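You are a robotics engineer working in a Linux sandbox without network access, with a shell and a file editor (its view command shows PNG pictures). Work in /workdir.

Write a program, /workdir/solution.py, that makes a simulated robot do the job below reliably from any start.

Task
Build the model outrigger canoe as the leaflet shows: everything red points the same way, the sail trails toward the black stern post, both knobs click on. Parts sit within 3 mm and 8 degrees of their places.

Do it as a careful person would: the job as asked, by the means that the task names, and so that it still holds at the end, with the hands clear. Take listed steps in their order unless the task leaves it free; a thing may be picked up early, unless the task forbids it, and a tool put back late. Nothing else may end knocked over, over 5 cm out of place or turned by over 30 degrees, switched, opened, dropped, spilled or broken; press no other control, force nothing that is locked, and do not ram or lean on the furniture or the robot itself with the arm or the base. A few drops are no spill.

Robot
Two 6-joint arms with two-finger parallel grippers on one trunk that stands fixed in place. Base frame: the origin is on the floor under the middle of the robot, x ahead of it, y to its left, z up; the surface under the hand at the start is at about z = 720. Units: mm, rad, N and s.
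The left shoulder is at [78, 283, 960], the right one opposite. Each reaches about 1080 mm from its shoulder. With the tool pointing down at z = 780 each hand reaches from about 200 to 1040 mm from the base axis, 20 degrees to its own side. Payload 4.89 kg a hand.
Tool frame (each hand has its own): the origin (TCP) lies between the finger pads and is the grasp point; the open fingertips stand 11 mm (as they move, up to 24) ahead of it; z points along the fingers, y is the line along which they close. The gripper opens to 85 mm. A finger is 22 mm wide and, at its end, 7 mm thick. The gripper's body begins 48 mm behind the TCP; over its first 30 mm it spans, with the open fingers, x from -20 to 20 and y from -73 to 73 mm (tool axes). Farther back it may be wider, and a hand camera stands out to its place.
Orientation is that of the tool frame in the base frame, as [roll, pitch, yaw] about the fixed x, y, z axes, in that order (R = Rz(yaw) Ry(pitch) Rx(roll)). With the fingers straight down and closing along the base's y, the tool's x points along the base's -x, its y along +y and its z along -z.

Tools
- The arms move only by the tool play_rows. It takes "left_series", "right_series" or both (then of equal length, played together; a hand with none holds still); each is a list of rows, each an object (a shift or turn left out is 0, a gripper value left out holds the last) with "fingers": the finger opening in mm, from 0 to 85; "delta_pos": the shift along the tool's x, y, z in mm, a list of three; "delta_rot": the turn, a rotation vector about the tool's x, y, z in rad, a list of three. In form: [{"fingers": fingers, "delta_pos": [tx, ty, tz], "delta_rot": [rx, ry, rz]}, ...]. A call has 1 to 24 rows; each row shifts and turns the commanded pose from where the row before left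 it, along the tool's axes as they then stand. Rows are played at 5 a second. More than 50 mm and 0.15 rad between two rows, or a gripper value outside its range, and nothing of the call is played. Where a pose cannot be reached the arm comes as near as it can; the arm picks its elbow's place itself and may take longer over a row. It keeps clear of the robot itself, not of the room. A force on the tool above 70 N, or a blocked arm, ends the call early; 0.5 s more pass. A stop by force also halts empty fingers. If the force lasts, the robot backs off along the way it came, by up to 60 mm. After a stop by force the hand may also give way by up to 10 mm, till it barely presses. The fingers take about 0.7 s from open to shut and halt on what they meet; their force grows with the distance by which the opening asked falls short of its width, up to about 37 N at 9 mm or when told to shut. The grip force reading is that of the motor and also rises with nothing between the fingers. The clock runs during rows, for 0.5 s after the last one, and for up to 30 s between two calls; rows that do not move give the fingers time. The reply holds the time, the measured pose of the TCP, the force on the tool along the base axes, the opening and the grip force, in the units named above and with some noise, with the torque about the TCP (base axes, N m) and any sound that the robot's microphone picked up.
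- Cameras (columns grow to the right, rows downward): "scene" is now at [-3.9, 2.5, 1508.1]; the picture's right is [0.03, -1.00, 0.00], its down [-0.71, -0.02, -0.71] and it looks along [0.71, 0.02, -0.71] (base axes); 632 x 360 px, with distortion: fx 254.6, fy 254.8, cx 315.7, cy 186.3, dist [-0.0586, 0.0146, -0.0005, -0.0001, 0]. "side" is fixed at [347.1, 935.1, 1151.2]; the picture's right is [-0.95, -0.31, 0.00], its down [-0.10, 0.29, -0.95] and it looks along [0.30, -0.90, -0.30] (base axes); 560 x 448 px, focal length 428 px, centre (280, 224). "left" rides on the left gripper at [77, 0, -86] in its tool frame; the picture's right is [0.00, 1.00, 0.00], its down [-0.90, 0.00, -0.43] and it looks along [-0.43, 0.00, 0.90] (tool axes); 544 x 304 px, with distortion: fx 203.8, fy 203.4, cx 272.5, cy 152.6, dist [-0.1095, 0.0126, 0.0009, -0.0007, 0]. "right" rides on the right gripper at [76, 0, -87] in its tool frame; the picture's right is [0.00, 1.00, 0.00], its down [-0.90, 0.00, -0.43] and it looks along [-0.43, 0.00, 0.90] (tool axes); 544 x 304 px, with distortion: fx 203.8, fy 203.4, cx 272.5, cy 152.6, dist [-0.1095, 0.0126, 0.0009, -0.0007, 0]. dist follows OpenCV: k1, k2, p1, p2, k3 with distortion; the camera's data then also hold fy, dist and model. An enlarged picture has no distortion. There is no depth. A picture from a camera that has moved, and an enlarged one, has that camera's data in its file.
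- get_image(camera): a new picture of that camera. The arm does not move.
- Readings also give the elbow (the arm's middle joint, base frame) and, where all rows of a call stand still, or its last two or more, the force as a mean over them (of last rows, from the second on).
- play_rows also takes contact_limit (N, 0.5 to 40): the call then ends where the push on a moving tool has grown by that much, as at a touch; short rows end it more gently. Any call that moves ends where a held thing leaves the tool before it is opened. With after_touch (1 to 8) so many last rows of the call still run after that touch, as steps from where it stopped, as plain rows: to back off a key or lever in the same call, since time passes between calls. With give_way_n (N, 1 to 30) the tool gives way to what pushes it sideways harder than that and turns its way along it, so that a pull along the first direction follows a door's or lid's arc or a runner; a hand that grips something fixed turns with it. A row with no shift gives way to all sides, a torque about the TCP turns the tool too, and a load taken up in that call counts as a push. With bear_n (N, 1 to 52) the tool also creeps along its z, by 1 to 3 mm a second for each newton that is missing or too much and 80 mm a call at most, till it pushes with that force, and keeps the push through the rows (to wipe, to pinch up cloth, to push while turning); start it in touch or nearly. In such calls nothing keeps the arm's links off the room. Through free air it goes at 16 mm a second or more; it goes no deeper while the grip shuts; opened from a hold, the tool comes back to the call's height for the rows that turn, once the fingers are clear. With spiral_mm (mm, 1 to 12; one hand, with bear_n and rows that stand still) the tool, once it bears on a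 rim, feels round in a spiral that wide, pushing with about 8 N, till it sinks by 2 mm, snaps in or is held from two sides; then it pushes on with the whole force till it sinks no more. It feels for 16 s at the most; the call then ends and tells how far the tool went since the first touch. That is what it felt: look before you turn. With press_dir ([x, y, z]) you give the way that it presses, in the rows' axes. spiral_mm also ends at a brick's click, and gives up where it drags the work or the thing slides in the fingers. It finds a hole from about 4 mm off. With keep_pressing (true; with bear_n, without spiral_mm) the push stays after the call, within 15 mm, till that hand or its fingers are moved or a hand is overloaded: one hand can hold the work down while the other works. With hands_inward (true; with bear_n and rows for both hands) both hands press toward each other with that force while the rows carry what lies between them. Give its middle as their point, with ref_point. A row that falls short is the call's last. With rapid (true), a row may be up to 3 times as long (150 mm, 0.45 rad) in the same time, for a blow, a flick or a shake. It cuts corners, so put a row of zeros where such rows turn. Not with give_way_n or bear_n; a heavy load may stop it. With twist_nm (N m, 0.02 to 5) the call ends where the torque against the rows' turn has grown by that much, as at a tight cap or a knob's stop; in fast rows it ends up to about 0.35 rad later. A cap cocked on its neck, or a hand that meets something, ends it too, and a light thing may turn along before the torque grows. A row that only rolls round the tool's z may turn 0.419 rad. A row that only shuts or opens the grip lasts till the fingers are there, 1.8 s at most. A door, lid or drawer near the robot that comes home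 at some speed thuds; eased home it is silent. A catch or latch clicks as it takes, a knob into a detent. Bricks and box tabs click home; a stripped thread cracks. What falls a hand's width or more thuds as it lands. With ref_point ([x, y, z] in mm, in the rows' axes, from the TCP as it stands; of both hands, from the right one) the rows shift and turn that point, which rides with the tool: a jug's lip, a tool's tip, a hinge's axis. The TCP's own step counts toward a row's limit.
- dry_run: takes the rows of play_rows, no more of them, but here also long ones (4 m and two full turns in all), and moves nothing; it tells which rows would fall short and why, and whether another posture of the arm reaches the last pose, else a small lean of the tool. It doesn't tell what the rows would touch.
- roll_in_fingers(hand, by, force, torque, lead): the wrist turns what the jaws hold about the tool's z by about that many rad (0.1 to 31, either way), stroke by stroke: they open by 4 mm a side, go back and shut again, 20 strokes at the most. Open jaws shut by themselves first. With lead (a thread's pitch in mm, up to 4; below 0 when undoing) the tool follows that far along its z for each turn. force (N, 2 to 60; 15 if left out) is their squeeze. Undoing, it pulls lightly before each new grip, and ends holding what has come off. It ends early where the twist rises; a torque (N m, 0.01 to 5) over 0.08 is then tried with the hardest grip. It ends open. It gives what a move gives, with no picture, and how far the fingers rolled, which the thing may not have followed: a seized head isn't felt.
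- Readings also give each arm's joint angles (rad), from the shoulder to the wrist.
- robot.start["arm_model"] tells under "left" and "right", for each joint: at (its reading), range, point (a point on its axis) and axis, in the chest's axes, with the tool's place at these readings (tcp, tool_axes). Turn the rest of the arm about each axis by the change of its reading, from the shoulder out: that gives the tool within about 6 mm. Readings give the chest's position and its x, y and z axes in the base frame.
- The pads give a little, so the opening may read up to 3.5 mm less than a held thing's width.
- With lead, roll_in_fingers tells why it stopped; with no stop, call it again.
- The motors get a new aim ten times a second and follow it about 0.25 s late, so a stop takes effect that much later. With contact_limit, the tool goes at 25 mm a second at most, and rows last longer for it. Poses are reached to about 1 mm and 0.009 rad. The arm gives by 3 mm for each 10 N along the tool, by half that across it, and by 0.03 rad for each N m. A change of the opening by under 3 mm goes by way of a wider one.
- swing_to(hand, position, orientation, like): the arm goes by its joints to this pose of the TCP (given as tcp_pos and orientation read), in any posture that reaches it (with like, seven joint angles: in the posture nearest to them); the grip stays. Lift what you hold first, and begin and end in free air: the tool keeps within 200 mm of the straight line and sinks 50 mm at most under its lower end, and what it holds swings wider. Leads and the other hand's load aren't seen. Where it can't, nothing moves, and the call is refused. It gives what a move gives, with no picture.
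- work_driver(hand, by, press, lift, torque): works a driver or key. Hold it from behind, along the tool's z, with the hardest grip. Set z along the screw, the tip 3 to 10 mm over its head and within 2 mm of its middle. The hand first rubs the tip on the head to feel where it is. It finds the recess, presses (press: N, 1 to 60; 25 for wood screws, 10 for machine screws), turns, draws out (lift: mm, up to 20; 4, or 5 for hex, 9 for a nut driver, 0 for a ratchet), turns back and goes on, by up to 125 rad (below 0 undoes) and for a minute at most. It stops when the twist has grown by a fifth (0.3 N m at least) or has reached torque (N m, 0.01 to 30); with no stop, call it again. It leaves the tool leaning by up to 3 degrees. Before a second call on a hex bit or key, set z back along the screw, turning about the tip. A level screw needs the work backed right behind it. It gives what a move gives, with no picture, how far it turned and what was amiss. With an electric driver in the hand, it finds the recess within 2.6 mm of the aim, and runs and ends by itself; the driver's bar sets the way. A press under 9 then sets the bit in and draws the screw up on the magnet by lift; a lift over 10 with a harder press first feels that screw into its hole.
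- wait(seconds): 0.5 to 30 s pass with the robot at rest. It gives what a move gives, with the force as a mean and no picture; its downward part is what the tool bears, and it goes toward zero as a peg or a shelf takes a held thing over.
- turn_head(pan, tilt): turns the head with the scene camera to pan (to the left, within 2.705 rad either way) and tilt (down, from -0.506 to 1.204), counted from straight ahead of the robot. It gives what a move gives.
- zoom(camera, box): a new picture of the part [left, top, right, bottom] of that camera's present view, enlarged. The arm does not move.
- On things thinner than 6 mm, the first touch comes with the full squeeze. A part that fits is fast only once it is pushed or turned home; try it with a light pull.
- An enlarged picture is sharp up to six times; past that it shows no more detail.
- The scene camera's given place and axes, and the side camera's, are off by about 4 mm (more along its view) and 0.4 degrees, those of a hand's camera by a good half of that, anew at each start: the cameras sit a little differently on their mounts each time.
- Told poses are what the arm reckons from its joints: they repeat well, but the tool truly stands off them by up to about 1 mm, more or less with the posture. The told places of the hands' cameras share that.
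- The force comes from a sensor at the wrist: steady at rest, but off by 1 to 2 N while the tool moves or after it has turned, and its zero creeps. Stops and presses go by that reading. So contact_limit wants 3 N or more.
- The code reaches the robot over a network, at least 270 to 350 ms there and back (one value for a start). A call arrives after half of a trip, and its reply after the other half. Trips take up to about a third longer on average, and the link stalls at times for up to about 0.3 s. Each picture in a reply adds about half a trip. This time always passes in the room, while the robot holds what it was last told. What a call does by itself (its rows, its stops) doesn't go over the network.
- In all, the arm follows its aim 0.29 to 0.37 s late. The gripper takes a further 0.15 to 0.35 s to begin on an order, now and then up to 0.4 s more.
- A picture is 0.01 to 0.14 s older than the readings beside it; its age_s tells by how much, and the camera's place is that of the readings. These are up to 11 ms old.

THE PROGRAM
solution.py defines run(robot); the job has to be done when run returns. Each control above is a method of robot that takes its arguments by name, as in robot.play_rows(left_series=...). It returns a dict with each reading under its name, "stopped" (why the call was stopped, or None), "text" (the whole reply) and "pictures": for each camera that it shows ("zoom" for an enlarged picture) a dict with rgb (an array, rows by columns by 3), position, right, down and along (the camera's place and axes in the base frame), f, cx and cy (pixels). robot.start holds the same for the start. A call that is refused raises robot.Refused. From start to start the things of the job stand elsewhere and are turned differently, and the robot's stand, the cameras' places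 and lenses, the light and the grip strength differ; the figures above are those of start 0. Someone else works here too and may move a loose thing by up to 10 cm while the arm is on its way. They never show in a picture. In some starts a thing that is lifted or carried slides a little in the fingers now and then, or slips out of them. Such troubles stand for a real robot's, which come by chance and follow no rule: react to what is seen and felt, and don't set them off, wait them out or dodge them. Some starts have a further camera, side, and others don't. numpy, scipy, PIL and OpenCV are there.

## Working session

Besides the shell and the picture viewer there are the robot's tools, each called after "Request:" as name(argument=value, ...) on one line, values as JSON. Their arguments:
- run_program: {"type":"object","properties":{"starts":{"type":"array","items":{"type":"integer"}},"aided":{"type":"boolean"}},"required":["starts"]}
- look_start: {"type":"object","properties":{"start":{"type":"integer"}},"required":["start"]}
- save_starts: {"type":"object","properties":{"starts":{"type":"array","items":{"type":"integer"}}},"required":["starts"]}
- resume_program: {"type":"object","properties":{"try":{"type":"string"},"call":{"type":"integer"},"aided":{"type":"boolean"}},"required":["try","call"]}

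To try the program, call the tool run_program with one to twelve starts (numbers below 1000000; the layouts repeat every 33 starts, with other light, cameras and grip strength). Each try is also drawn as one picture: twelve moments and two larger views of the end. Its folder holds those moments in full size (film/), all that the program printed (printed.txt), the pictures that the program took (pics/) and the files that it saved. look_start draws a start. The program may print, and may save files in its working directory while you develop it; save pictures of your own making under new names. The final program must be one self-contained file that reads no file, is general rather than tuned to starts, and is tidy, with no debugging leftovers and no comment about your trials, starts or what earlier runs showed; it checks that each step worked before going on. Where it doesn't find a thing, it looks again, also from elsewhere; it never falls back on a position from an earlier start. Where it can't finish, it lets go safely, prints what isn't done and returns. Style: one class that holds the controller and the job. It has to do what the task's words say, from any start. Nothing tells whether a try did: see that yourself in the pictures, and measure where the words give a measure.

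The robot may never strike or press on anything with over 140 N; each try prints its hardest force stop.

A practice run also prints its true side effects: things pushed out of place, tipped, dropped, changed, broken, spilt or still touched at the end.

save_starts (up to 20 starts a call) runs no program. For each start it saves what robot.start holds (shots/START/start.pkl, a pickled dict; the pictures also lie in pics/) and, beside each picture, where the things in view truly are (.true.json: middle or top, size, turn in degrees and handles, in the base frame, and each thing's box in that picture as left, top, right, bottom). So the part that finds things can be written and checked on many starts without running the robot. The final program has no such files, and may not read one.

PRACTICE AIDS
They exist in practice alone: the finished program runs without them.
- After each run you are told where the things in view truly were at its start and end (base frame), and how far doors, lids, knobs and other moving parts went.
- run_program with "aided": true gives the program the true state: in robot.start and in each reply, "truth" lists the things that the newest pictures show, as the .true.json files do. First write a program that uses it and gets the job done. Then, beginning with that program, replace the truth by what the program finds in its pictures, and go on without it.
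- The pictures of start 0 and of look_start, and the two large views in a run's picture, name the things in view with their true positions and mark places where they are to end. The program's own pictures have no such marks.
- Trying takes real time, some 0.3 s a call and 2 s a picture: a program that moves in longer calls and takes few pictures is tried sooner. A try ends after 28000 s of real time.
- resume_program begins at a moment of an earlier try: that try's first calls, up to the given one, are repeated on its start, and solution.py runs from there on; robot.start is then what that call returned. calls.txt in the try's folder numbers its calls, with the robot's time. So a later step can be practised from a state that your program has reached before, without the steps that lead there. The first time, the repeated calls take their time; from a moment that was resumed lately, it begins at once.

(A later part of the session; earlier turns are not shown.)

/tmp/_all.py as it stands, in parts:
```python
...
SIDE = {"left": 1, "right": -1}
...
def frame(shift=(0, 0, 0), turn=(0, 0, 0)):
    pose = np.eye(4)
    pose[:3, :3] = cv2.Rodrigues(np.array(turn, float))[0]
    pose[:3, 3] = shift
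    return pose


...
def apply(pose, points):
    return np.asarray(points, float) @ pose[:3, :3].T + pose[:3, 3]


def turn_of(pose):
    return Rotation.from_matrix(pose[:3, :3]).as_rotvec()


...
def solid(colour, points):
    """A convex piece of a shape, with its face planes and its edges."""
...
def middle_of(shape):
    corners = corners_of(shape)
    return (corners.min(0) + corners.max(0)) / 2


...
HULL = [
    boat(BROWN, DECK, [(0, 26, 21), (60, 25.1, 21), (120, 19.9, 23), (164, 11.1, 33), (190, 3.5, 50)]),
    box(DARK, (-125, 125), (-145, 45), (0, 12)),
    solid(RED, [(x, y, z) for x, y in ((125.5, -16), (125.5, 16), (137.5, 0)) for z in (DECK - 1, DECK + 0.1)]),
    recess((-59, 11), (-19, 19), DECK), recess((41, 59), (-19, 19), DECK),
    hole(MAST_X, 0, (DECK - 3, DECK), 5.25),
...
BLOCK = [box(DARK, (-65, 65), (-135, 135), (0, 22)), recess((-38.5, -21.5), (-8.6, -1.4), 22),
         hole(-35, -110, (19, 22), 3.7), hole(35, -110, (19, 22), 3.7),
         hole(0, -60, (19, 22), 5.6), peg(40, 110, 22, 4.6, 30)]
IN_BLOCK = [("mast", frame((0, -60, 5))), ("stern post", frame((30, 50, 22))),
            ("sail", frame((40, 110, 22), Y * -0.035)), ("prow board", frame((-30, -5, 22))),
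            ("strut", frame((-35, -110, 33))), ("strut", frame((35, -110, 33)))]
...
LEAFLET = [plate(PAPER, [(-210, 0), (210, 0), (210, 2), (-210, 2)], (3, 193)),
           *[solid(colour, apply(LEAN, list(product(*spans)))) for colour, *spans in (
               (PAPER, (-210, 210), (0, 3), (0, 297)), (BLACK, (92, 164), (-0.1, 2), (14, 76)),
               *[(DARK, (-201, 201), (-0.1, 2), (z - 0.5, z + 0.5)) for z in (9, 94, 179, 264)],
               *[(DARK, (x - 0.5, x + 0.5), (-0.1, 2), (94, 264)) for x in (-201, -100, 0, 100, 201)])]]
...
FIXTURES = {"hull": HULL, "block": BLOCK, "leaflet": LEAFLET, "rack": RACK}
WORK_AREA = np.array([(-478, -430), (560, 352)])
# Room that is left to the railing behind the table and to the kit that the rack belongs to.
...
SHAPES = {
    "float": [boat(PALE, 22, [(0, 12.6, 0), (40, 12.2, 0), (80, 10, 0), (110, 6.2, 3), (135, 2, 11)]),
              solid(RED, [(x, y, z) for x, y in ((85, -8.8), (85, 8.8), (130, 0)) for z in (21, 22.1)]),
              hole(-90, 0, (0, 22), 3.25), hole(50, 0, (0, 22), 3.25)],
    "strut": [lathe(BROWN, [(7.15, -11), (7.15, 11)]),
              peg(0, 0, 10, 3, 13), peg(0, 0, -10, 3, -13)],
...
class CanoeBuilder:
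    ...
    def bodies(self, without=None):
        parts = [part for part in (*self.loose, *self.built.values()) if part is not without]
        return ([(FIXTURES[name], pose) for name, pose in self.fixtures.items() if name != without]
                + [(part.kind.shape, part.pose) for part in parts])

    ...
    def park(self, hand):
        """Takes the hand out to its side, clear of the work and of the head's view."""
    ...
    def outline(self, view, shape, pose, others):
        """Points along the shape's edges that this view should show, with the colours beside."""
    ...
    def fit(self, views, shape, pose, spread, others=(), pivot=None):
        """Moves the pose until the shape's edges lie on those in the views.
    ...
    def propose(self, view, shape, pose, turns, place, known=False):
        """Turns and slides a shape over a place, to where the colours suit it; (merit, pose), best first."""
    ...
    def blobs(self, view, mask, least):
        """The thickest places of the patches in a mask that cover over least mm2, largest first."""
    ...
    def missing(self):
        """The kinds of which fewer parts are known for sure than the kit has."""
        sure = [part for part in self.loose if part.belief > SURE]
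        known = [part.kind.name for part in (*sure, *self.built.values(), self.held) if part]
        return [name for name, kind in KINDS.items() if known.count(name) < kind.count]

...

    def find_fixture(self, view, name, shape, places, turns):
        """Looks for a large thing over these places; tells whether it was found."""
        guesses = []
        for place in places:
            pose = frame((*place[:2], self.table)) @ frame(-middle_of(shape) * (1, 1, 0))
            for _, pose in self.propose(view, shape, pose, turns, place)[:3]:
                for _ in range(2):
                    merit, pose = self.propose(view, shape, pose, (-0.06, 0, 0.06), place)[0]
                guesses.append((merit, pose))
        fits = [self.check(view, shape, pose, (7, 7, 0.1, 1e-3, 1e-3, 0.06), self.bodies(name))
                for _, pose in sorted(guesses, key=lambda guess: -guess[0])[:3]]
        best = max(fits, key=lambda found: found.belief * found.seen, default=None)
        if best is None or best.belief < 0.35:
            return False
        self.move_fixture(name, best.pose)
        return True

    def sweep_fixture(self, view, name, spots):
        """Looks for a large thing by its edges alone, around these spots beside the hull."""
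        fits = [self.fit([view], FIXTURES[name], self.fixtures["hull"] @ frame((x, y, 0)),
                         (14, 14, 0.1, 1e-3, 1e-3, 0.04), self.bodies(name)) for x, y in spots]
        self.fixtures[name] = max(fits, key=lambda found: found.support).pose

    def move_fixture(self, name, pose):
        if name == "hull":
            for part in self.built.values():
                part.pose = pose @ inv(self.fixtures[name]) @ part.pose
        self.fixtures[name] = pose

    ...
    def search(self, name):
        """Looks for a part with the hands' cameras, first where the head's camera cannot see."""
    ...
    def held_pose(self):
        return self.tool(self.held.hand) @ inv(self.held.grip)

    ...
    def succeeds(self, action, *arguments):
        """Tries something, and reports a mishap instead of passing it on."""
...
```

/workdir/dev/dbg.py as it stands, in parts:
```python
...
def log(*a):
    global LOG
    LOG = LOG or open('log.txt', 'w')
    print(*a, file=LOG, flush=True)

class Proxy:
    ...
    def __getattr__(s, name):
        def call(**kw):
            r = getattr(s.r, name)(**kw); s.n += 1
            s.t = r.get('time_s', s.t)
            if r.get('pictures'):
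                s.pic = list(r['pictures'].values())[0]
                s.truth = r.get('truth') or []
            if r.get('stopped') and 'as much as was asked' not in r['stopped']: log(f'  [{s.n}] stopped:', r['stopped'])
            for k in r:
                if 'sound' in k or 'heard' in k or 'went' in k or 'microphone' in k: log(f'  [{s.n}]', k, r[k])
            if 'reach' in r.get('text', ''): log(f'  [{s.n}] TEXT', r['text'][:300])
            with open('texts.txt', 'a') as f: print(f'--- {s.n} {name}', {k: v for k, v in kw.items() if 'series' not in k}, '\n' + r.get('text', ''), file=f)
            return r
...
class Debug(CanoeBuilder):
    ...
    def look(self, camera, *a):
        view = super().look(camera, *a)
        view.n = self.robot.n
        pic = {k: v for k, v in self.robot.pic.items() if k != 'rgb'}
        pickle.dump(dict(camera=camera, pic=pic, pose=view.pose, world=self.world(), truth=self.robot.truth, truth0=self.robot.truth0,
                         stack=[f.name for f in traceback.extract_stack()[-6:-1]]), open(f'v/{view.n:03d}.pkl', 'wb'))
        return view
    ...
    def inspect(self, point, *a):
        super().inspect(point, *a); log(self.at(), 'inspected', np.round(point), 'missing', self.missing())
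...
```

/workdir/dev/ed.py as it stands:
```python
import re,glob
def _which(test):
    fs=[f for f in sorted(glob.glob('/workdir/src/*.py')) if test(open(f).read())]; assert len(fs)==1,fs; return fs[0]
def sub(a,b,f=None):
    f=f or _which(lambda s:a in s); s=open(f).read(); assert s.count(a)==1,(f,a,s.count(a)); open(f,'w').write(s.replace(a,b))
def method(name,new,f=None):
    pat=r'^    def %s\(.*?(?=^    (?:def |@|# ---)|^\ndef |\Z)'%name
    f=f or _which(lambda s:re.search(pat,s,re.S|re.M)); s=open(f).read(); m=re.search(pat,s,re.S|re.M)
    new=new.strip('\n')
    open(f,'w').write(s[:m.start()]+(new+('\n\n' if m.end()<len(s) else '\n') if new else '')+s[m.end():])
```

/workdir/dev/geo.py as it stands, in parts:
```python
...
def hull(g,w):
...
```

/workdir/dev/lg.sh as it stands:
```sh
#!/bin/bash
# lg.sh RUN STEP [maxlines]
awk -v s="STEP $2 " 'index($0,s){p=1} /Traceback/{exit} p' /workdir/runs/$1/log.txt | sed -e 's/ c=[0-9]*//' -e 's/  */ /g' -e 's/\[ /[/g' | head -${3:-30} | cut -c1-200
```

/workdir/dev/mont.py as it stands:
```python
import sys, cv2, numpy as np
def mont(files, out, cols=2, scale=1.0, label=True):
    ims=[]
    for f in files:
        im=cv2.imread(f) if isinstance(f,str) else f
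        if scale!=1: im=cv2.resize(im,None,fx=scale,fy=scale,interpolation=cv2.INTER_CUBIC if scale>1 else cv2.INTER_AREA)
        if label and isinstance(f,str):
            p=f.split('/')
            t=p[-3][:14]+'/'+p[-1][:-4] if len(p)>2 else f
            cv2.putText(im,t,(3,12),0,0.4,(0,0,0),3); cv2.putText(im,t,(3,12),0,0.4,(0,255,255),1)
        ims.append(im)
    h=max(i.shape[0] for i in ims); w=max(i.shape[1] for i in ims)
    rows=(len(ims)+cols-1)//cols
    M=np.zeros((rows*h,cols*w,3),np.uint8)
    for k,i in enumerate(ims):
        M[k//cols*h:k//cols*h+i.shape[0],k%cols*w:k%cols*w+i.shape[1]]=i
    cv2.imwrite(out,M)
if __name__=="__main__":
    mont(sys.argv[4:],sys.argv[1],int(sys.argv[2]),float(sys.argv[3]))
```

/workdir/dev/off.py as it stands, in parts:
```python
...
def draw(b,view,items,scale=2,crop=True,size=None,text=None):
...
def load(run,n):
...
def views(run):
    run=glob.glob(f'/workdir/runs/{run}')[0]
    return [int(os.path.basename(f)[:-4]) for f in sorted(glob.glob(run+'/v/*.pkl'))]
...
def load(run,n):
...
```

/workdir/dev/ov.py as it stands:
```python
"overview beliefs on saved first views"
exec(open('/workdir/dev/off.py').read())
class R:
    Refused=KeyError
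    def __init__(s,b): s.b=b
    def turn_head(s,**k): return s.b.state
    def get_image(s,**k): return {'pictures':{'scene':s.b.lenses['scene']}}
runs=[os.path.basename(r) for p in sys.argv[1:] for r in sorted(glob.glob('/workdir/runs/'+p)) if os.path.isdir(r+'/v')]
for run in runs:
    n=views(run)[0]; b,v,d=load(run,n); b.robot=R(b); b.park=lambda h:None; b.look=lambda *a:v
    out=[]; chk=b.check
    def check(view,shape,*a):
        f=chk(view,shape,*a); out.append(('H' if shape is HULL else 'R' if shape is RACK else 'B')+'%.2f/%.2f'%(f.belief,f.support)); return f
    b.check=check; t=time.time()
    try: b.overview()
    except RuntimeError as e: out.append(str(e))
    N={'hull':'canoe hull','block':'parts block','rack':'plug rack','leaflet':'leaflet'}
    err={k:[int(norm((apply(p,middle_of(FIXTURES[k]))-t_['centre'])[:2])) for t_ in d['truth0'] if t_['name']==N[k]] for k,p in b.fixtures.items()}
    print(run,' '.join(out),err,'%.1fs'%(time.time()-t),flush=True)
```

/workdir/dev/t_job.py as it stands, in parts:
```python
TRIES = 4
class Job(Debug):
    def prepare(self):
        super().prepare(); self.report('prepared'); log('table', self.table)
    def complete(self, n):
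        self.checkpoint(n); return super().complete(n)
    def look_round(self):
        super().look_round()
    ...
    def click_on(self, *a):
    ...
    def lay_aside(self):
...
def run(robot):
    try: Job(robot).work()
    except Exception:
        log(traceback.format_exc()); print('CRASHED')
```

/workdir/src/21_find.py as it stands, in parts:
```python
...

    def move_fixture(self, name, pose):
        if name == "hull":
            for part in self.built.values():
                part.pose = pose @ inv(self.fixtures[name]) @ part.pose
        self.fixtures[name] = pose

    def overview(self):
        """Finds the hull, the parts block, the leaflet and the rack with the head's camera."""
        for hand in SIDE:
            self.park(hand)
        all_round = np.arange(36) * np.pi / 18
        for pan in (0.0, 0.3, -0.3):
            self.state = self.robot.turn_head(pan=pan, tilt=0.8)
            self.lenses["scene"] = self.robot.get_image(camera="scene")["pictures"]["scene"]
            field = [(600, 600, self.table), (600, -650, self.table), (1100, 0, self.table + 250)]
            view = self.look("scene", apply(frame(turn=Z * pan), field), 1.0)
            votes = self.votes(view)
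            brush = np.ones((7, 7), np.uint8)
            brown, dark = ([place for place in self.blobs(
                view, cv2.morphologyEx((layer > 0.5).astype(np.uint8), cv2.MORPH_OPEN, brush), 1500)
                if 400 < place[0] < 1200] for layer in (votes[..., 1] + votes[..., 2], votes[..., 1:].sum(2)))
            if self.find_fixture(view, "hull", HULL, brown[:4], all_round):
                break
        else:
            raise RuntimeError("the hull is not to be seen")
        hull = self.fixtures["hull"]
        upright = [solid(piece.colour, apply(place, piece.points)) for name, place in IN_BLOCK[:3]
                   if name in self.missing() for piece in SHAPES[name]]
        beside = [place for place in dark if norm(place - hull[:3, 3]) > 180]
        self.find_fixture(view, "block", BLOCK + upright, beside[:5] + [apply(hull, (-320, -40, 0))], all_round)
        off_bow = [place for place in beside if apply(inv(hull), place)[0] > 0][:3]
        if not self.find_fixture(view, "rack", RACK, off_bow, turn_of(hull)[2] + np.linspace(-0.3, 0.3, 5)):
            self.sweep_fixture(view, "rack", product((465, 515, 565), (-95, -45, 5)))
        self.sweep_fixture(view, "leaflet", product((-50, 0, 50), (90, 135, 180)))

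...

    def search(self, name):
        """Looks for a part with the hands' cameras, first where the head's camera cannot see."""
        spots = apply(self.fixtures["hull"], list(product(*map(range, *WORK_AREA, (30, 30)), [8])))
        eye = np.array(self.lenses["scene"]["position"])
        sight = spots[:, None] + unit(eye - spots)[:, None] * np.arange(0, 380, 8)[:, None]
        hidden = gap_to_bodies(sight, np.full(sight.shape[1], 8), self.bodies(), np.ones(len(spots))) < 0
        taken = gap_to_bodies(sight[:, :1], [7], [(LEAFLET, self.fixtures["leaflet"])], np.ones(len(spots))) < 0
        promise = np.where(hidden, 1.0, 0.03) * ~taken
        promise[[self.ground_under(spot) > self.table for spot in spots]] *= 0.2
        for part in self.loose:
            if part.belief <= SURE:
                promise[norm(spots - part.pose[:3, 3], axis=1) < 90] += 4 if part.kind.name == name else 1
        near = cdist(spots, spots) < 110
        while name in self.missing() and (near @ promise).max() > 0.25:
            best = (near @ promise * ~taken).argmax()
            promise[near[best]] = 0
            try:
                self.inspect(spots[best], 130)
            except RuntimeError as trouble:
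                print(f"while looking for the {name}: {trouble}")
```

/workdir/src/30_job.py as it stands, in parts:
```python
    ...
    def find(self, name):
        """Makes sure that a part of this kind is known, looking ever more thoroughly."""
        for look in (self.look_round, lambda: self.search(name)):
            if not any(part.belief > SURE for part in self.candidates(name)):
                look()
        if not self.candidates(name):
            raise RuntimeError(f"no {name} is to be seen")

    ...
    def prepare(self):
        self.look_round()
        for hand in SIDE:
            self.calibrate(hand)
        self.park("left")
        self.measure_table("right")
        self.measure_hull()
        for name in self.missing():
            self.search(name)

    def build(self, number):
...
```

```bash
cd /workdir && cat > /tmp/e.py <<'E'
exec(open('/workdir/dev/ed.py').read())
method('find_fixture','''
    def find_fixture(self, view, name, shape, places, turns):
        """Looks for a large thing over these places; tells whether it was found."""
        guesses = []
        for place in places:
            pose = frame((*place[:2], self.table)) @ frame(-middle_of(shape) * (1, 1, 0))
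            for _, pose in self.propose(view, shape, pose, turns, place)[:3]:
                for _ in range(2):
                    merit, pose = self.propose(view, shape, pose, (-0.06, 0, 0.06), place)[0]
                guesses.append((merit, pose))
        guesses.sort(key=lambda guess: -guess[0])
        return self.confirm_fixture(view, name, shape, [pose for _, pose in guesses[:6]])

    def confirm_fixture(self, view, name, shape, poses):
        """Fits a large thing's edges from these poses, and keeps the best fit if it is a clear one."""
        for play, keep in ((14, 4), (10, 2), (4, 1)):
            fits = [self.fit([view], shape, pose, (play, play, 0.1, 1e-3, 1e-3, play / 200), self.bodies(name))
                    for pose in poses]
            fits.sort(key=lambda found: -found.support)
            poses = [found.pose for found in fits[:keep]]
        self.trace_fixture(name, fits)
        if not fits or fits[0].support < CLEAR_FIT[name]:
            return False
        self.move_fixture(name, poses[0])
        return True
''')
method('sweep_fixture','''
    def sweep_fixture(self, view, name):
        """Looks for a large thing by its edges alone, all over its side of the hull."""
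        return self.confirm_fixture(view, name, FIXTURES[name], [
            self.fixtures["hull"] @ frame((x, y, 0)) for x, y in product(*map(range, *BESIDE[name], (40, 40)))])
''')
sub('''WORK_AREA = ''','''CLEAR_FIT = {"hull": 0.4, "block": 0.5, "leaflet": 0.4, "rack": 0.55}
BESIDE = {"block": ((-410, -210), (-240, 120)), "leaflet": ((-80, 100), (90, 190)),
          "rack": ((440, -130), (610, 40))}
WORK_AREA = ''')
E
python3 /tmp/e.py; cat > /tmp/a.py <<'E'
exec(open('/workdir/dev/off.py').read())
for run in [os.path.basename(r) for r in sorted(glob.glob('/workdir/runs/'+sys.argv[1]))]:
    b,v,d=load(run,views(run)[0]); ref=load(run,views(run)[1])[0].fixtures
    b.fixtures={'hull':ref['hull']}; H=inv(ref['hull']); out=[]; t=time.time()
    b.trace_fixture=lambda n,F: out.append((n,[round(float(f.support),2) for f in F],[*np.round((H@F[0].pose)[:2,3]).astype(int).tolist(),round(np.degrees(turn_of(H@F[0].pose)[2]))], int(norm((F[0].pose-ref[n])[:2,3])) if n in ref else None))
    for n in ('block','rack','leaflet'): b.sweep_fixture(v,n)
    print(run,out,'%.0fs'%(time.time()-t),flush=True)
E
python3 /tmp/a.py '01[12]*' > /tmp/o1 & python3 /tmp/a.py '014*' >/tmp/o2; python3 /tmp/a.py '013_start[579]' ; wait; cat /tmp/o1 /tmp/o2
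```

```text
013_start5 [('block', [0.78, 0.78], [-339, -107, 6], 0), ('rack', [0.81, 0.81], [514, -45, 0], 0), ('leaflet', [0.51, 0.5], [-85, 106, 3], 3)] 5s
013_start7 [('block', [0.79, 0.79], [-316, -41, 0], 0), ('rack', [0.8, 0.8], [513, -45, 0], 0), ('leaflet', [0.5, 0.49], [-2, 151, -1], 1)] 6s
013_start9 [('block', [0.82, 0.82], [-356, -28, -6], 0), ('rack', [0.81, 0.81], [518, -47, 0], 0), ('leaflet', [0.56, 0.55], [35, 124, -3], 0)] 4s
011_start1 [('block', [0.72, 0.72], [-292, -21, 9], 0), ('rack', [0.77, 0.77], [511, -44, 0], 0), ('leaflet', [0.59, 0.59], [-11, 150, 1], 0)] 14s
011_start6 [('block', [0.66, 0.66], [-313, -34, 0], 1), ('rack', [0.76, 0.76], [512, -45, 0], 0), ('leaflet', [0.61, 0.61], [0, 149, 0], 0)] 15s
012_start0 [('block', [0.78, 0.78], [-314, -39, 0], 1), ('rack', [0.82, 0.81], [513, -45, 0], 0), ('leaflet', [0.63, 0.62], [-15, 146, -2], 0)] 14s
012_start10 [('block', [0.66, 0.66], [-360, 27, 7], 1), ('rack', [0.79, 0.79], [519, -46, 0], 0), ('leaflet', [0.48, 0.45], [-40, 143, 0], 0)] 15s
012_start14 [('block', [0.77, 0.77], [-342, -141, 0], 0), ('rack', [0.81, 0.81], [520, -46, 0], 0), ('leaflet', [0.55, 0.54], [-28, 159, -2], 0)] 12s
012_start3 [('block', [0.8, 0.8], [-317, -41, 0], 1), ('rack', [0.81, 0.81], [520, -46, 0], 0), ('leaflet', [0.46, 0.45], [-30, 152, -3], 0)] 11s
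014_start12 [('block', [0.73, 0.73], [-323, -155, 2], 0), ('rack', [0.82, 0.82], [518, -46, 0], 0), ('leaflet', [0.49, 0.49], [-17, 146, -3], 15)] 14s
014_start13 [('block', [0.79, 0.79], [-347, 44, -14], 0), ('rack', [0.85, 0.85], [515, -46, 0], 0), ('leaflet', [0.52, 0.51], [-3, 161, -1], 0)] 15s
014_start15 [('block', [0.78, 0.78], [-290, -86, 2], 0), ('rack', [0.8, 0.8], [517, -45, 0], 0), ('leaflet', [0.51, 0.51], [-16, 156, 1], 0)] 13s
014_start17 [('block', [0.74, 0.74], [-335, -1, 0], 0), ('rack', [0.76, 0.76], [513, -45, 0], 0), ('leaflet', [0.5, 0.5], [-15, 157, 1], 0)] 14s
014_start18 [('block', [0.75, 0.75], [-288, -33, -6], 0), ('rack', [0.81, 0.81], [514, -46, 0], 0), ('leaflet', [0.54, 0.53], [35, 113, -11], 1)] 13s
014_start19 [('block', [0.76, 0.76], [-310, -47, 4], 0), ('rack', [0.81, 0.81], [517, -45, 0], 0), ('leaflet', [0.49, 0.49], [15, 145, -1], 0)] 12s
014_start2 [('block', [0.8, 0.8], [-310, -19, -7], 0), ('rack', [0.84, 0.84], [519, -47, 0], 0), ('leaflet', [0.62, 0.62], [11, 138, -2], 0)] 5s
014_start33 [('block', [0.71, 0.71], [-314, -40, 0], 1), ('rack', [0.77, 0.77], [514, -45, 0], 0), ('leaflet', [0.59, 0.59], [-15, 145, -2], 0)] 5s
014_start4 [('block', [0.71, 0.71], [-305, -129, -2], None), ('rack', [0.75, 0.75], [510, -44, 0], 0), ('leaflet', [0.57, 0.57], [0, 147, 0], 0)] 4s
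014_start41 [('block', [0.68, 0.68], [-300, -34, 3], 0), ('rack', [0.81, 0.81], [516, -47, 0], 0), ('leaflet', [0.55, 0.55], [4, 153, 1], 0)] 5s
014_start44 [('block', [0.63, 0.63], [-360, -9, 3], 0), ('rack', [0.78, 0.78], [513, -47, 0], 0), ('leaflet', [0.54, 0.54], [17, 153, 0], 0)] 4s
014_start49 [('block', [0.68, 0.68], [-311, -38, 0], 2), ('rack', [0.75, 0.74], [509, -46, 0], 0), ('leaflet', [0.58, 0.58], [-23, 145, 0], 0)] 5s
```

```bash
cd /workdir && cat > /tmp/a.py <<'E'
exec(open('/workdir/dev/off.py').read())
ims=[]
for run in ('013_start5','014_start18','013_start9','012_start3'):
    b,v,d=load(run,views(run)[0]); b2=load(run,views(run)[1])[0]
    ims.append(draw(b2,v,[(LEAFLET,b2.fixtures['leaflet']),(HULL,b2.fixtures['hull'])],size=(520,400),text=run))
mont(ims,'/tmp/m.png',2)
E
python3 /tmp/a.py
```

```text
(no output)
```

View /tmp/m.png

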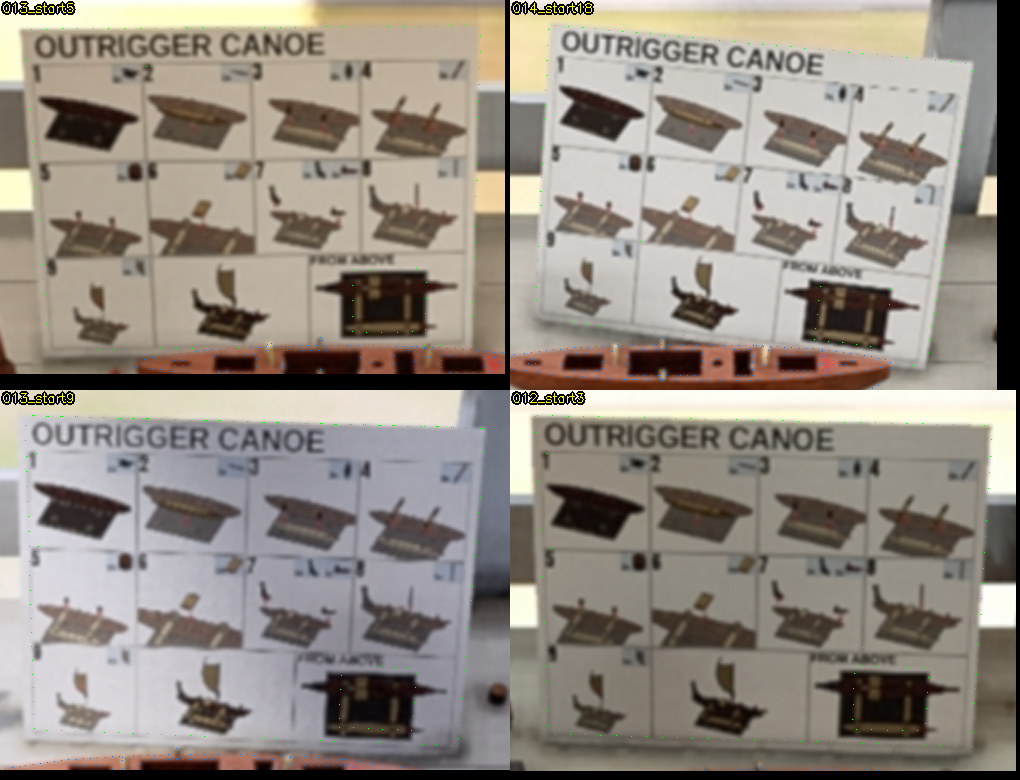

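```bash
cd /workdir && cat > /tmp/e.py <<'E'
exec(open('/workdir/dev/ed.py').read())
method('sweep_fixture','')
method('find_fixture','''
    def guess_fixture(self, view, shape, colour):
        """The likeliest poses of a large thing, going by the patches of its colour."""
        mask = cv2.morphologyEx((colour > 0.5).astype(np.uint8), cv2.MORPH_OPEN, np.ones((7, 7), np.uint8))
        guesses = []
        for place in [place for place in self.blobs(view, mask, 1500) if 400 < place[0] < 1200][:6]:
            pose = frame((*place[:2], self.table)) @ frame(-middle_of(shape) * (1, 1, 0))
            for _, pose in self.propose(view, shape, pose, np.arange(36) * np.pi / 18, place)[:3]:
                for _ in range(2):
                    merit, pose = self.propose(view, shape, pose, (-0.06, 0, 0.06), place)[0]
                guesses.append((merit, pose))
        return [pose for _, pose in sorted(guesses, key=lambda guess: -guess[0])[:8]]
''')
sub('''    def move_fixture(self''','''    def find_fixture(self, view, name):
        """Looks for a large thing where it last was and where colours suggest, then all over its side."""
        shape, votes = FIXTURES[name], self.votes(view)
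        poses = [self.fixtures[name]] if name in self.fixtures else []
        if name == "hull":
            return self.confirm_fixture(view, name, shape, poses + self.guess_fixture(
                view, shape, votes[..., 1:3].sum(2)))
        if name == "block" and not poses:
            shape = BLOCK + [solid(piece.colour, apply(place, piece.points))
                             for kind, place in IN_BLOCK[:3] for piece in SHAPES[kind]]
            poses = self.guess_fixture(view, shape, votes[..., 1:].sum(2))
        spots = product(*map(range, *BESIDE[name], (40, 40)), [0])
        return "hull" in self.fixtures and (self.confirm_fixture(view, name, shape, poses) or self.confirm_fixture(
            view, name, FIXTURES[name], [self.fixtures["hull"] @ frame(spot) for spot in spots]))

    def move_fixture(self''')
method('overview','''
    def overview(self):
        """Finds the hull, the parts block, the leaflet and the rack with the head's camera."""
        for hand in SIDE:
            self.park(hand)
        unseen = list(FIXTURES)
        field = [(600, 600, self.table), (600, -650, self.table), (1100, 0, self.table + 250)]
        for pan in (0.0, 0.25, -0.25, 0.05):
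            if unseen:
                self.state = self.robot.turn_head(pan=pan, tilt=0.8)
                self.lenses["scene"] = self.robot.get_image(camera="scene")["pictures"]["scene"]
                view = self.look("scene", apply(frame(turn=Z * pan), field), 1.0)
                unseen = [name for name in unseen if not self.find_fixture(view, name)]
        for name in ("hull", "block", "leaflet"):
            if name not in self.fixtures:
                raise RuntimeError(f"the {name} is not to be seen")
''')
sub('''"leaflet": 0.4, "rack": 0.55}''','''"leaflet": 0.35, "rack": 0.6}''')
sub('''((-80, 100), (90, 190))''','''((-120, 90), (130, 180))''')
sub('''    def search(self, name):
        """Looks for a part with''','''    def search(self, names):
        """Looks for parts with''')
sub('''4 if part.kind.name == name else 1''','''4 if part.kind.name in names else 1''')
sub('''while name in self.missing() and (near''','''while set(names) & set(self.missing()) and (near''')
sub('''            try:
                self.inspect(spots[best], 130)
            except RuntimeError as trouble:
                print(f"while looking for the {name}: {trouble}")''','''            self.succeeds(self.inspect, spots[best], 130)''')
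sub('''lambda: self.search(name))''','''lambda: self.search([name]))''')
sub('''        for name in self.missing():
            self.search(name)
''','''        self.search(self.missing())
''')
E
python3 /tmp/e.py
cat >> dev/dbg.py <<'E'
    def trace_fixture(self, name, fits): log('    fixture', name, ['%.2f' % f.support for f in fits])
E
python3 - <<'E'
s=open('/workdir/dev/dbg.py').read()
s=s.replace("r = getattr(s.r, name)(**kw); s.n += 1","if s.t > 1300: raise KeyboardInterrupt\n            r = getattr(s.r, name)(**kw); s.n += 1")
open('/workdir/dev/dbg.py','w').write(s)
s=open('/workdir/dev/t_job.py').read()
s=s.replace("    except Exception:","    except KeyboardInterrupt: print('TIME CAP')\n    except Exception:")
open('/workdir/dev/t_job.py','w').write(s)
s=open('/workdir/dev/ov.py').read()
a=s.index("    out=[]; chk"); b=s.index("    try: b.overview")
s=s[:a]+"    out=[]; b.trace_fixture=lambda n,F: out.append(n[0]+'%.2f'%(F[0].support if F else 0)); t=time.time()\n"+s[b:]
open('/workdir/dev/ov.py','w').write(s)
E
export OMP_NUM_THREADS=1; python3 dev/ov.py '014_start4*' '012_start10' '013_start[59]' 014_start18; for r in 13 18 33 19; do echo "== $r"; bash dev/lg.sh 014_start$r 11 22; done
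```

```text
014_start4 h0.54 b0.73 l0.00 l0.59 r0.00 r0.76 {'hull': [], 'block': [1], 'leaflet': [], 'rack': []} 4.5s
014_start41 h0.64 b0.73 l0.00 l0.55 r0.00 r0.81 {'hull': [9], 'block': [9], 'leaflet': [], 'rack': []} 5.2s
014_start44 h0.61 b0.65 l0.00 l0.55 r0.00 r0.78 {'hull': [6], 'block': [7], 'leaflet': [], 'rack': []} 4.8s
014_start49 h0.54 b0.67 l0.00 l0.60 r0.00 r0.75 {'hull': [9], 'block': [12], 'leaflet': [], 'rack': []} 4.8s
012_start10 h0.63 b0.68 l0.00 l0.45 r0.00 r0.79 {'hull': [7], 'block': [6], 'leaflet': [], 'rack': []} 5.9s
013_start5 h0.61 b0.75 l0.00 l0.51 r0.00 r0.81 {'hull': [5], 'block': [5], 'leaflet': [], 'rack': []} 5.4s
013_start9 h0.61 b0.77 l0.00 l0.56 r0.00 r0.81 {'hull': [7], 'block': [9], 'leaflet': [], 'rack': []} 6.6s
014_start18 h0.64 b0.28 b0.76 l0.00 l0.55 r0.00 r0.81 {'hull': [4], 'block': [6], 'leaflet': [], 'rack': []} 9.0s
== 13
[239 t=502] STEP 11 sail
[244 t=521] PICK sail right cost 7.1 None w 18.0 tilt 38 at [884.6 242.5 855.1] b 0.93 err [-2.4 1.5 0.1]
[247 t=528] grasped right w 18.0 miss [-0.2,0.4,0.1] [0.2,0.0,-0.1]° F [1.0, 1.4, 0.0]
[252 t=536] hand [0.4,0.1,0.1] [-0.1,-0.1,0.2]° s0.59 w 18.0 err0 [-2.8 4.5 -1.3] err [-2.5 4.2 -1.7] yaw -93 tilt 2 | hull [0.0,-1.4,-0.7] s0.75
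 off [0.0,1.6,42.4] [-0.4,0.2,-0.2]° F [0.5, 0.1, 0.3]
[255 t=541] hand [0.1,-0.1,0.0] [0.1,-0.1,-0.1]° s0.55 w 18.0 err0 [-2.3 4.3 -1.1] err [-2.5 3.9 -1.1] yaw -93 tilt 2 | hull [0.0,0.2,-0.9] s0.75
 off [0.2,0.7,32.2] [0.3,0.3,-0.2]° F [-0.2, 0.1, 1.4]
[259 t=547] hand [0.1,0.0,0.0] [0.0,-0.2,0.0]° s0.55 w 18.0 err0 [-3.2 4.9 -2.6] err [-3.1 4.4 -2.5] yaw -93 tilt 2 | hull [0.0,-0.2,-0.9] s0.76
 off [0.2,1.1,31.5] [0.2,0.6,-0.2]° F [-0.2, 0.4, 1.8]
[263 t=553] hand [-0.7,0.0,-0.6] [-0.1,0.0,0.1]° s0.56 w 18.0 err0 [-3.2 5. -1.9] err [-2.9 5.1 -1. ] yaw -93 tilt 2 | hull [-0.1,-0.2,-0.9] s0.77
 off [-0.7,0.3,32.3] [0.1,0.2,-0.3]° F [0.2, 0.3, 1.8]
[267 t=560] hand [-0.6,0.0,-0.5] [0.1,-0.1,-0.1]° s0.52 w 18.0 err0 [-2.6 7. -1.8] err [-2.9 7. -1. ] yaw -92 tilt 2 | hull [-0.2,0.4,-1.0] s0.74
 off [-0.6,0.6,32.2] [0.3,0.3,0.2]° F [0.3, -0.4, 1.5]
[271 t=566] hand [-0.4,-0.1,-0.4] [0.1,-0.1,-0.1]° s0.53 w 18.0 err0 [-2.7 8.4 -1.6] err [-2.8 8.3 -0.9] yaw -92 tilt 2 | hull [0.0,0.0,-1.0] s0.74
 off [-1.0,0.8,32.3] [0.4,0.3,0.3]° F [0.3, -0.0, 1.5]
[275 t=572] hand [-0.4,0.0,-0.4] [0.0,-0.1,0.0]° s0.53 w 18.0 err0 [-2.8 11. -2.1] err [-2.8 10.8 -1.4] yaw -93 tilt 1 | hull [0.0,0.1,-1.1] s0.74
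 off [-0.8,0.9,32.1] [0.1,0.0,-0.1]° F [-0.3, -0.3, 1.5]
[279 t=578] hand [-0.2,0.0,-0.3] [0.0,-0.2,0.0]° s0.51 w 18.0 err0 [-2.6 11.8 -1.8] err [-2.6 11.4 -1.3] yaw -93 tilt 1 | hull [0.3,-0.2,-0.9] s0.73
 off [-1.2,1.3,31.9] [0.0,0.2,-0.1]° F [0.5, -0.2, 1.5]
[283 t=584] hand [-0.4,0.0,-0.4] [0.0,-0.1,0.0]° s0.51 w 18.0 err0 [-3.6 12.7 -1.9] err [-3.5 12.4 -1.2] yaw -93 tilt 1 | hull [-0.2,-0.3,-1.0] s0.76
 off [-1.2,0.6,32.0] [0.0,0.4,-0.1]° F [0.4, -0.1, 1.5]
[287 t=589] hand [-0.3,0.0,-0.4] [0.0,-0.2,0.0]° s0.48 w 18.0 err0 [-3.1 13.3 -2. ] err [-3.1 12.9 -1.4] yaw -93 tilt 1 | hull [-0.2,0.4,-0.9] s0.74
== 18
[257 t=572] STEP 11 sail
[261 t=579] PICK sail left cost 17.3 hand_over w 6.6 tilt 2 at [911.2 300.1 854.3] b 0.70 err [-0.8 -0.9 -0.7]
[264 t=586] grasped left w 6.8 miss [1.3,0.5,-0.3] [-0.1,0.0,0.2]° F [-0.0, -0.3, -0.6]
[271 t=604] hand [-2.1,-0.1,0.2] [0.1,-0.6,0.0]° s0.81 w 6.8 err0 [-0.7 0.9 5.3] err [-0.8 1.9 5.1] yaw -90 tilt 23 | hull [0.0,-0.1,0.0] s0.71
[274 t=611] grasped right w 18.0 miss [-0.4,0.5,-0.1] [-0.1,0.2,0.0]° F [-0.1, 0.0, 0.1]
[280 t=625] hand [0.4,-0.1,0.3] [0.1,0.1,-0.2]° s0.50 w 18.0 err0 [0.3 -0.1 5.1] err [0. -0.1 4.6] yaw -90 tilt 1 | hull [-0.4,0.6,-0.1] s0.74
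 off [0.1,-0.2,41.7] [0.1,0.1,0.1]° F [0.4, 1.4, -0.5]
[284 t=635] hand [1.0,-0.1,0.7] [0.1,-0.1,-0.1]° s0.52 w 18.0 err0 [-0.2 0.4 4. ] err [-0.4 -0.1 2.9] yaw -90 tilt 1 | hull [0.1,0.0,-0.4] s0.68
 off [0.5,0.7,3.1] [0.2,0.3,0.2]° F [-0.7, 0.2, 2.9]
[289 t=648] hand [0.4,0.1,0.3] [0.0,-0.1,0.0]° s0.53 w 18.0 err0 [-0.1 -0.7 2.9] err [-0.1 -0.9 2.4] yaw -90 tilt 1 | hull [0.2,0.2,-0.5] s0.71
 off [1.0,0.3,2.8] [0.2,0.4,-0.3]° F [-2.2, -0.5, 2.3]
[293 t=656] hand [2.3,0.0,1.6] [0.0,-0.1,0.0]° s0.64 w 18.0 err0 [-0.3 -0.8 2.6] err [-0.3 -1.6 -0.1] yaw -90 tilt 1 | hull [0.1,-0.3,-0.4] s0.74
 off [1.3,0.8,32.0] [0.4,0.5,-0.3]° F [-0.5, -0.5, 0.9]
[297 t=662] hand [0.1,0.0,0.0] [0.0,0.0,0.0]° s0.67 w 18.0 err0 [-0.4 -0.2 -0.6] err [-0.3 -0.3 -0.7] yaw -90 tilt 1 | hull [0.1,0.2,-0.5] s0.75
 off [1.3,0.0,31.7] [0.1,0.3,-0.3]° F [0.6, -0.0, 2.6]
[301 t=668] hand [0.0,0.0,-0.1] [0.0,0.0,0.0]° s0.67 w 18.0 err0 [-1. -0.3 -1.1] err [-1.1 -0.5 -1. ] yaw -90 tilt 1 | hull [-0.2,-0.1,-0.4] s0.75
 off [1.0,-0.2,31.3] [0.3,0.2,-0.2]° F [-0.9, -0.2, 2.3]
[305 t=674] hand [0.0,0.0,-0.1] [0.0,0.1,0.1]° s0.65 w 18.0 err0 [-0.4 -0.5 -1.1] err [-0.3 -0.4 -1. ] yaw -90 tilt 1 | hull [0.0,0.0,-0.5] s0.74
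 off [2.1,0.3,31.5] [0.2,0.1,-0.2]° F [-0.4, 1.4, 1.7]
[309 t=680] hand [0.2,0.0,0.1] [0.0,0.0,0.0]° s0.69 w 18.0 err0 [-0.9 0.1 -1.3] err [-0.8 -0. -1.5] yaw -90 tilt 1 | hull [0.0,0.0,-0.6] s0.73
 off [1.7,-0.3,31.2] [0.2,0.1,-0.2]° F [0.1, -0.1, 2.3]
[313 t=686] hand [-0.1,0.1,-0.2] [0.0,0.1,0.0]° s0.65 w 18.0 err0 [-0.6 0.3 -1. ] err [-0.6 0.5 -0.8] yaw -90 tilt 1 | hull [0.0,0.1,-0.4] s0.75
== 33
[233 t=514] STEP 11 sail
[235 t=518] PICK sail left cost 16.4 hand_over w 6.6 tilt 8 at [854.3 388. 855.3] b 0.94 err [-0.7 -0. 0.3]
[238 t=525] grasped left w 6.8 miss [-0.1,0.6,0.0] [-0.2,0.0,-0.1]° F [-0.0, 0.7, 0.1]
 [241] stopped: stopped in row 9 (left hand): the held thing left the tool; the commanded pose is now the measured one
 [241] heard thud
[241 t=532] TROUBLE the left hand was stopped in row 9 (left hand): the held thing left the tool; the commanded pose is now the measured one ['build', 'hand_over', 'travel']
[252] t=540 cpu=54 looked round missing ['sail']
 hull [784.9 70.1 720.5] [-0. 0. -90.1] err None
 block [743.5 384.2 720.4] [-0.1 0. -90. ] err None
 rack [739.9 -442.7 720.5] [0. 0. -89.7] err None
 leaflet [929.5 85.6 720.6] [-0. 0. -92.] err None
 seat [1161.1 -165.8 725.2] up [0. -0. 1.] b 0.49 err [376.1 -261.8 -66.8]
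[261] t=551 cpu=62 looked round missing ['sail']
 hull [784.9 70.1 720.5] [-0. 0. -90.] err None
 block [743.5 384.3 720.4] [-0.1 0. -89.9] err None
 rack [739.8 -442.6 720.5] [0. 0. -89.7] err None
 leaflet [929.4 85.5 720.6] [-0. 0. -92.] err None
 seat [1161.1 -165.8 725.3] up [0. -0. 1.] b 0.49 err [376.1 -261.8 -66.7]
[263 t=566] inspected [745. -412. 729.] missing ['sail']
[266 t=575] inspected [835. 98. 729.] missing ['sail']
[269 t=587] inspected [1075. -142. 729.] missing ['sail']
[272 t=597] inspected [865. 308. 729.] missing []
== 19
[245 t=543] STEP 11 sail
[247 t=556] inspected [949. 393. 856.] missing []
[247 t=556] TROUBLE no grip reaches the sail ['build', 'approach']
[257] t=562 cpu=65 looked round missing []
 hull [884.2 70.3 720.7] [-0. -0. -90.3] err None
 block [838.1 380.7 720.6] [-0.1 -0. -86.1] err None
 rack [835.4 -445.5 720.7] [0. -0.1 -90.7] err None
 leaflet [1028.7 55.5 720.7] [-0. 0. -91.8] err None
 sail [948.1 392.2 855.5] up [0. 0. 1.] b 0.90 err [0.1 0.2 0.5]
[259 t=580] inspected [948. 392. 856.] missing []
[259 t=580] TROUBLE no grip reaches the sail ['build', 'approach']
[269] t=586 cpu=76 looked round missing []
 hull [884.3 70.3 720.7] [-0. 0. -90.2] err None
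 block [838.2 380.7 720.6] [-0.1 -0. -86.1] err None
 rack [835.2 -445.4 720.7] [0. -0.1 -90.6] err None
 leaflet [1028.3 55.3 720.6] [-0. 0. -91.7] err None
 sail [948.1 392.2 855.5] up [0. 0. 1.] b 0.90 err [0.1 0.2 0.5]
[271 t=605] inspected [948. 392. 856.] missing []
[271 t=605] TROUBLE no grip reaches the sail ['build', 'approach']
[281] t=611 cpu=88 looked round missing []
 hull [884.2 70.2 720.7] [-0. 0. -90.2] err None
 block [838.2 380.7 720.6] [-0.1 -0. -86.1] err None
```

```bash
cd /workdir && cat > dev/held.py <<'E'
"held.py cols scale RUN:n,n ... : views with the held part as believed after them"
exec(open('/workdir/dev/off.py').read())
ims=[]; k=float(sys.argv[2])
for a in sys.argv[3:]:
    run,ns=a.split(':'); L=views(run)
    for n in map(int,ns.split(',')):
        b,v,d=load(run,n); b2=load(run,L[min(L.index(n)+1,len(L)-1)])[0]
        im=cv2.resize((v.level[:,:,::-1]**.7*255).astype(np.uint8),None,fx=k,fy=k,interpolation=cv2.INTER_CUBIC)
        h=b.held
        if h:
            P=b.held_pose(); px=b.outline(v,h.kind.shape,P,b.bodies())[1]
            for p in np.rint((px+.5)*k-.5).astype(int): cv2.circle(im,tuple(int(a) for a in p),1,(0,255,0),-1)
        for q in b.built.values():
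            px=b.outline(v,q.kind.shape,q.pose,[(h.kind.shape,P)] if h else [])[1]; px=np.rint((px+.5)*k-.5).astype(int); im[px[:,1],px[:,0]]=(255,128,0)
        cv2.putText(im,f'{run} {n}',(2,12),0,.45,(0,255,255),1); ims.append(im)
mont(ims,'/tmp/m.png',int(sys.argv[1]))
E
python3 dev/held.py 2 1.4 014_start13:252,287 014_start18:284,297
```

```text
(no output)
```

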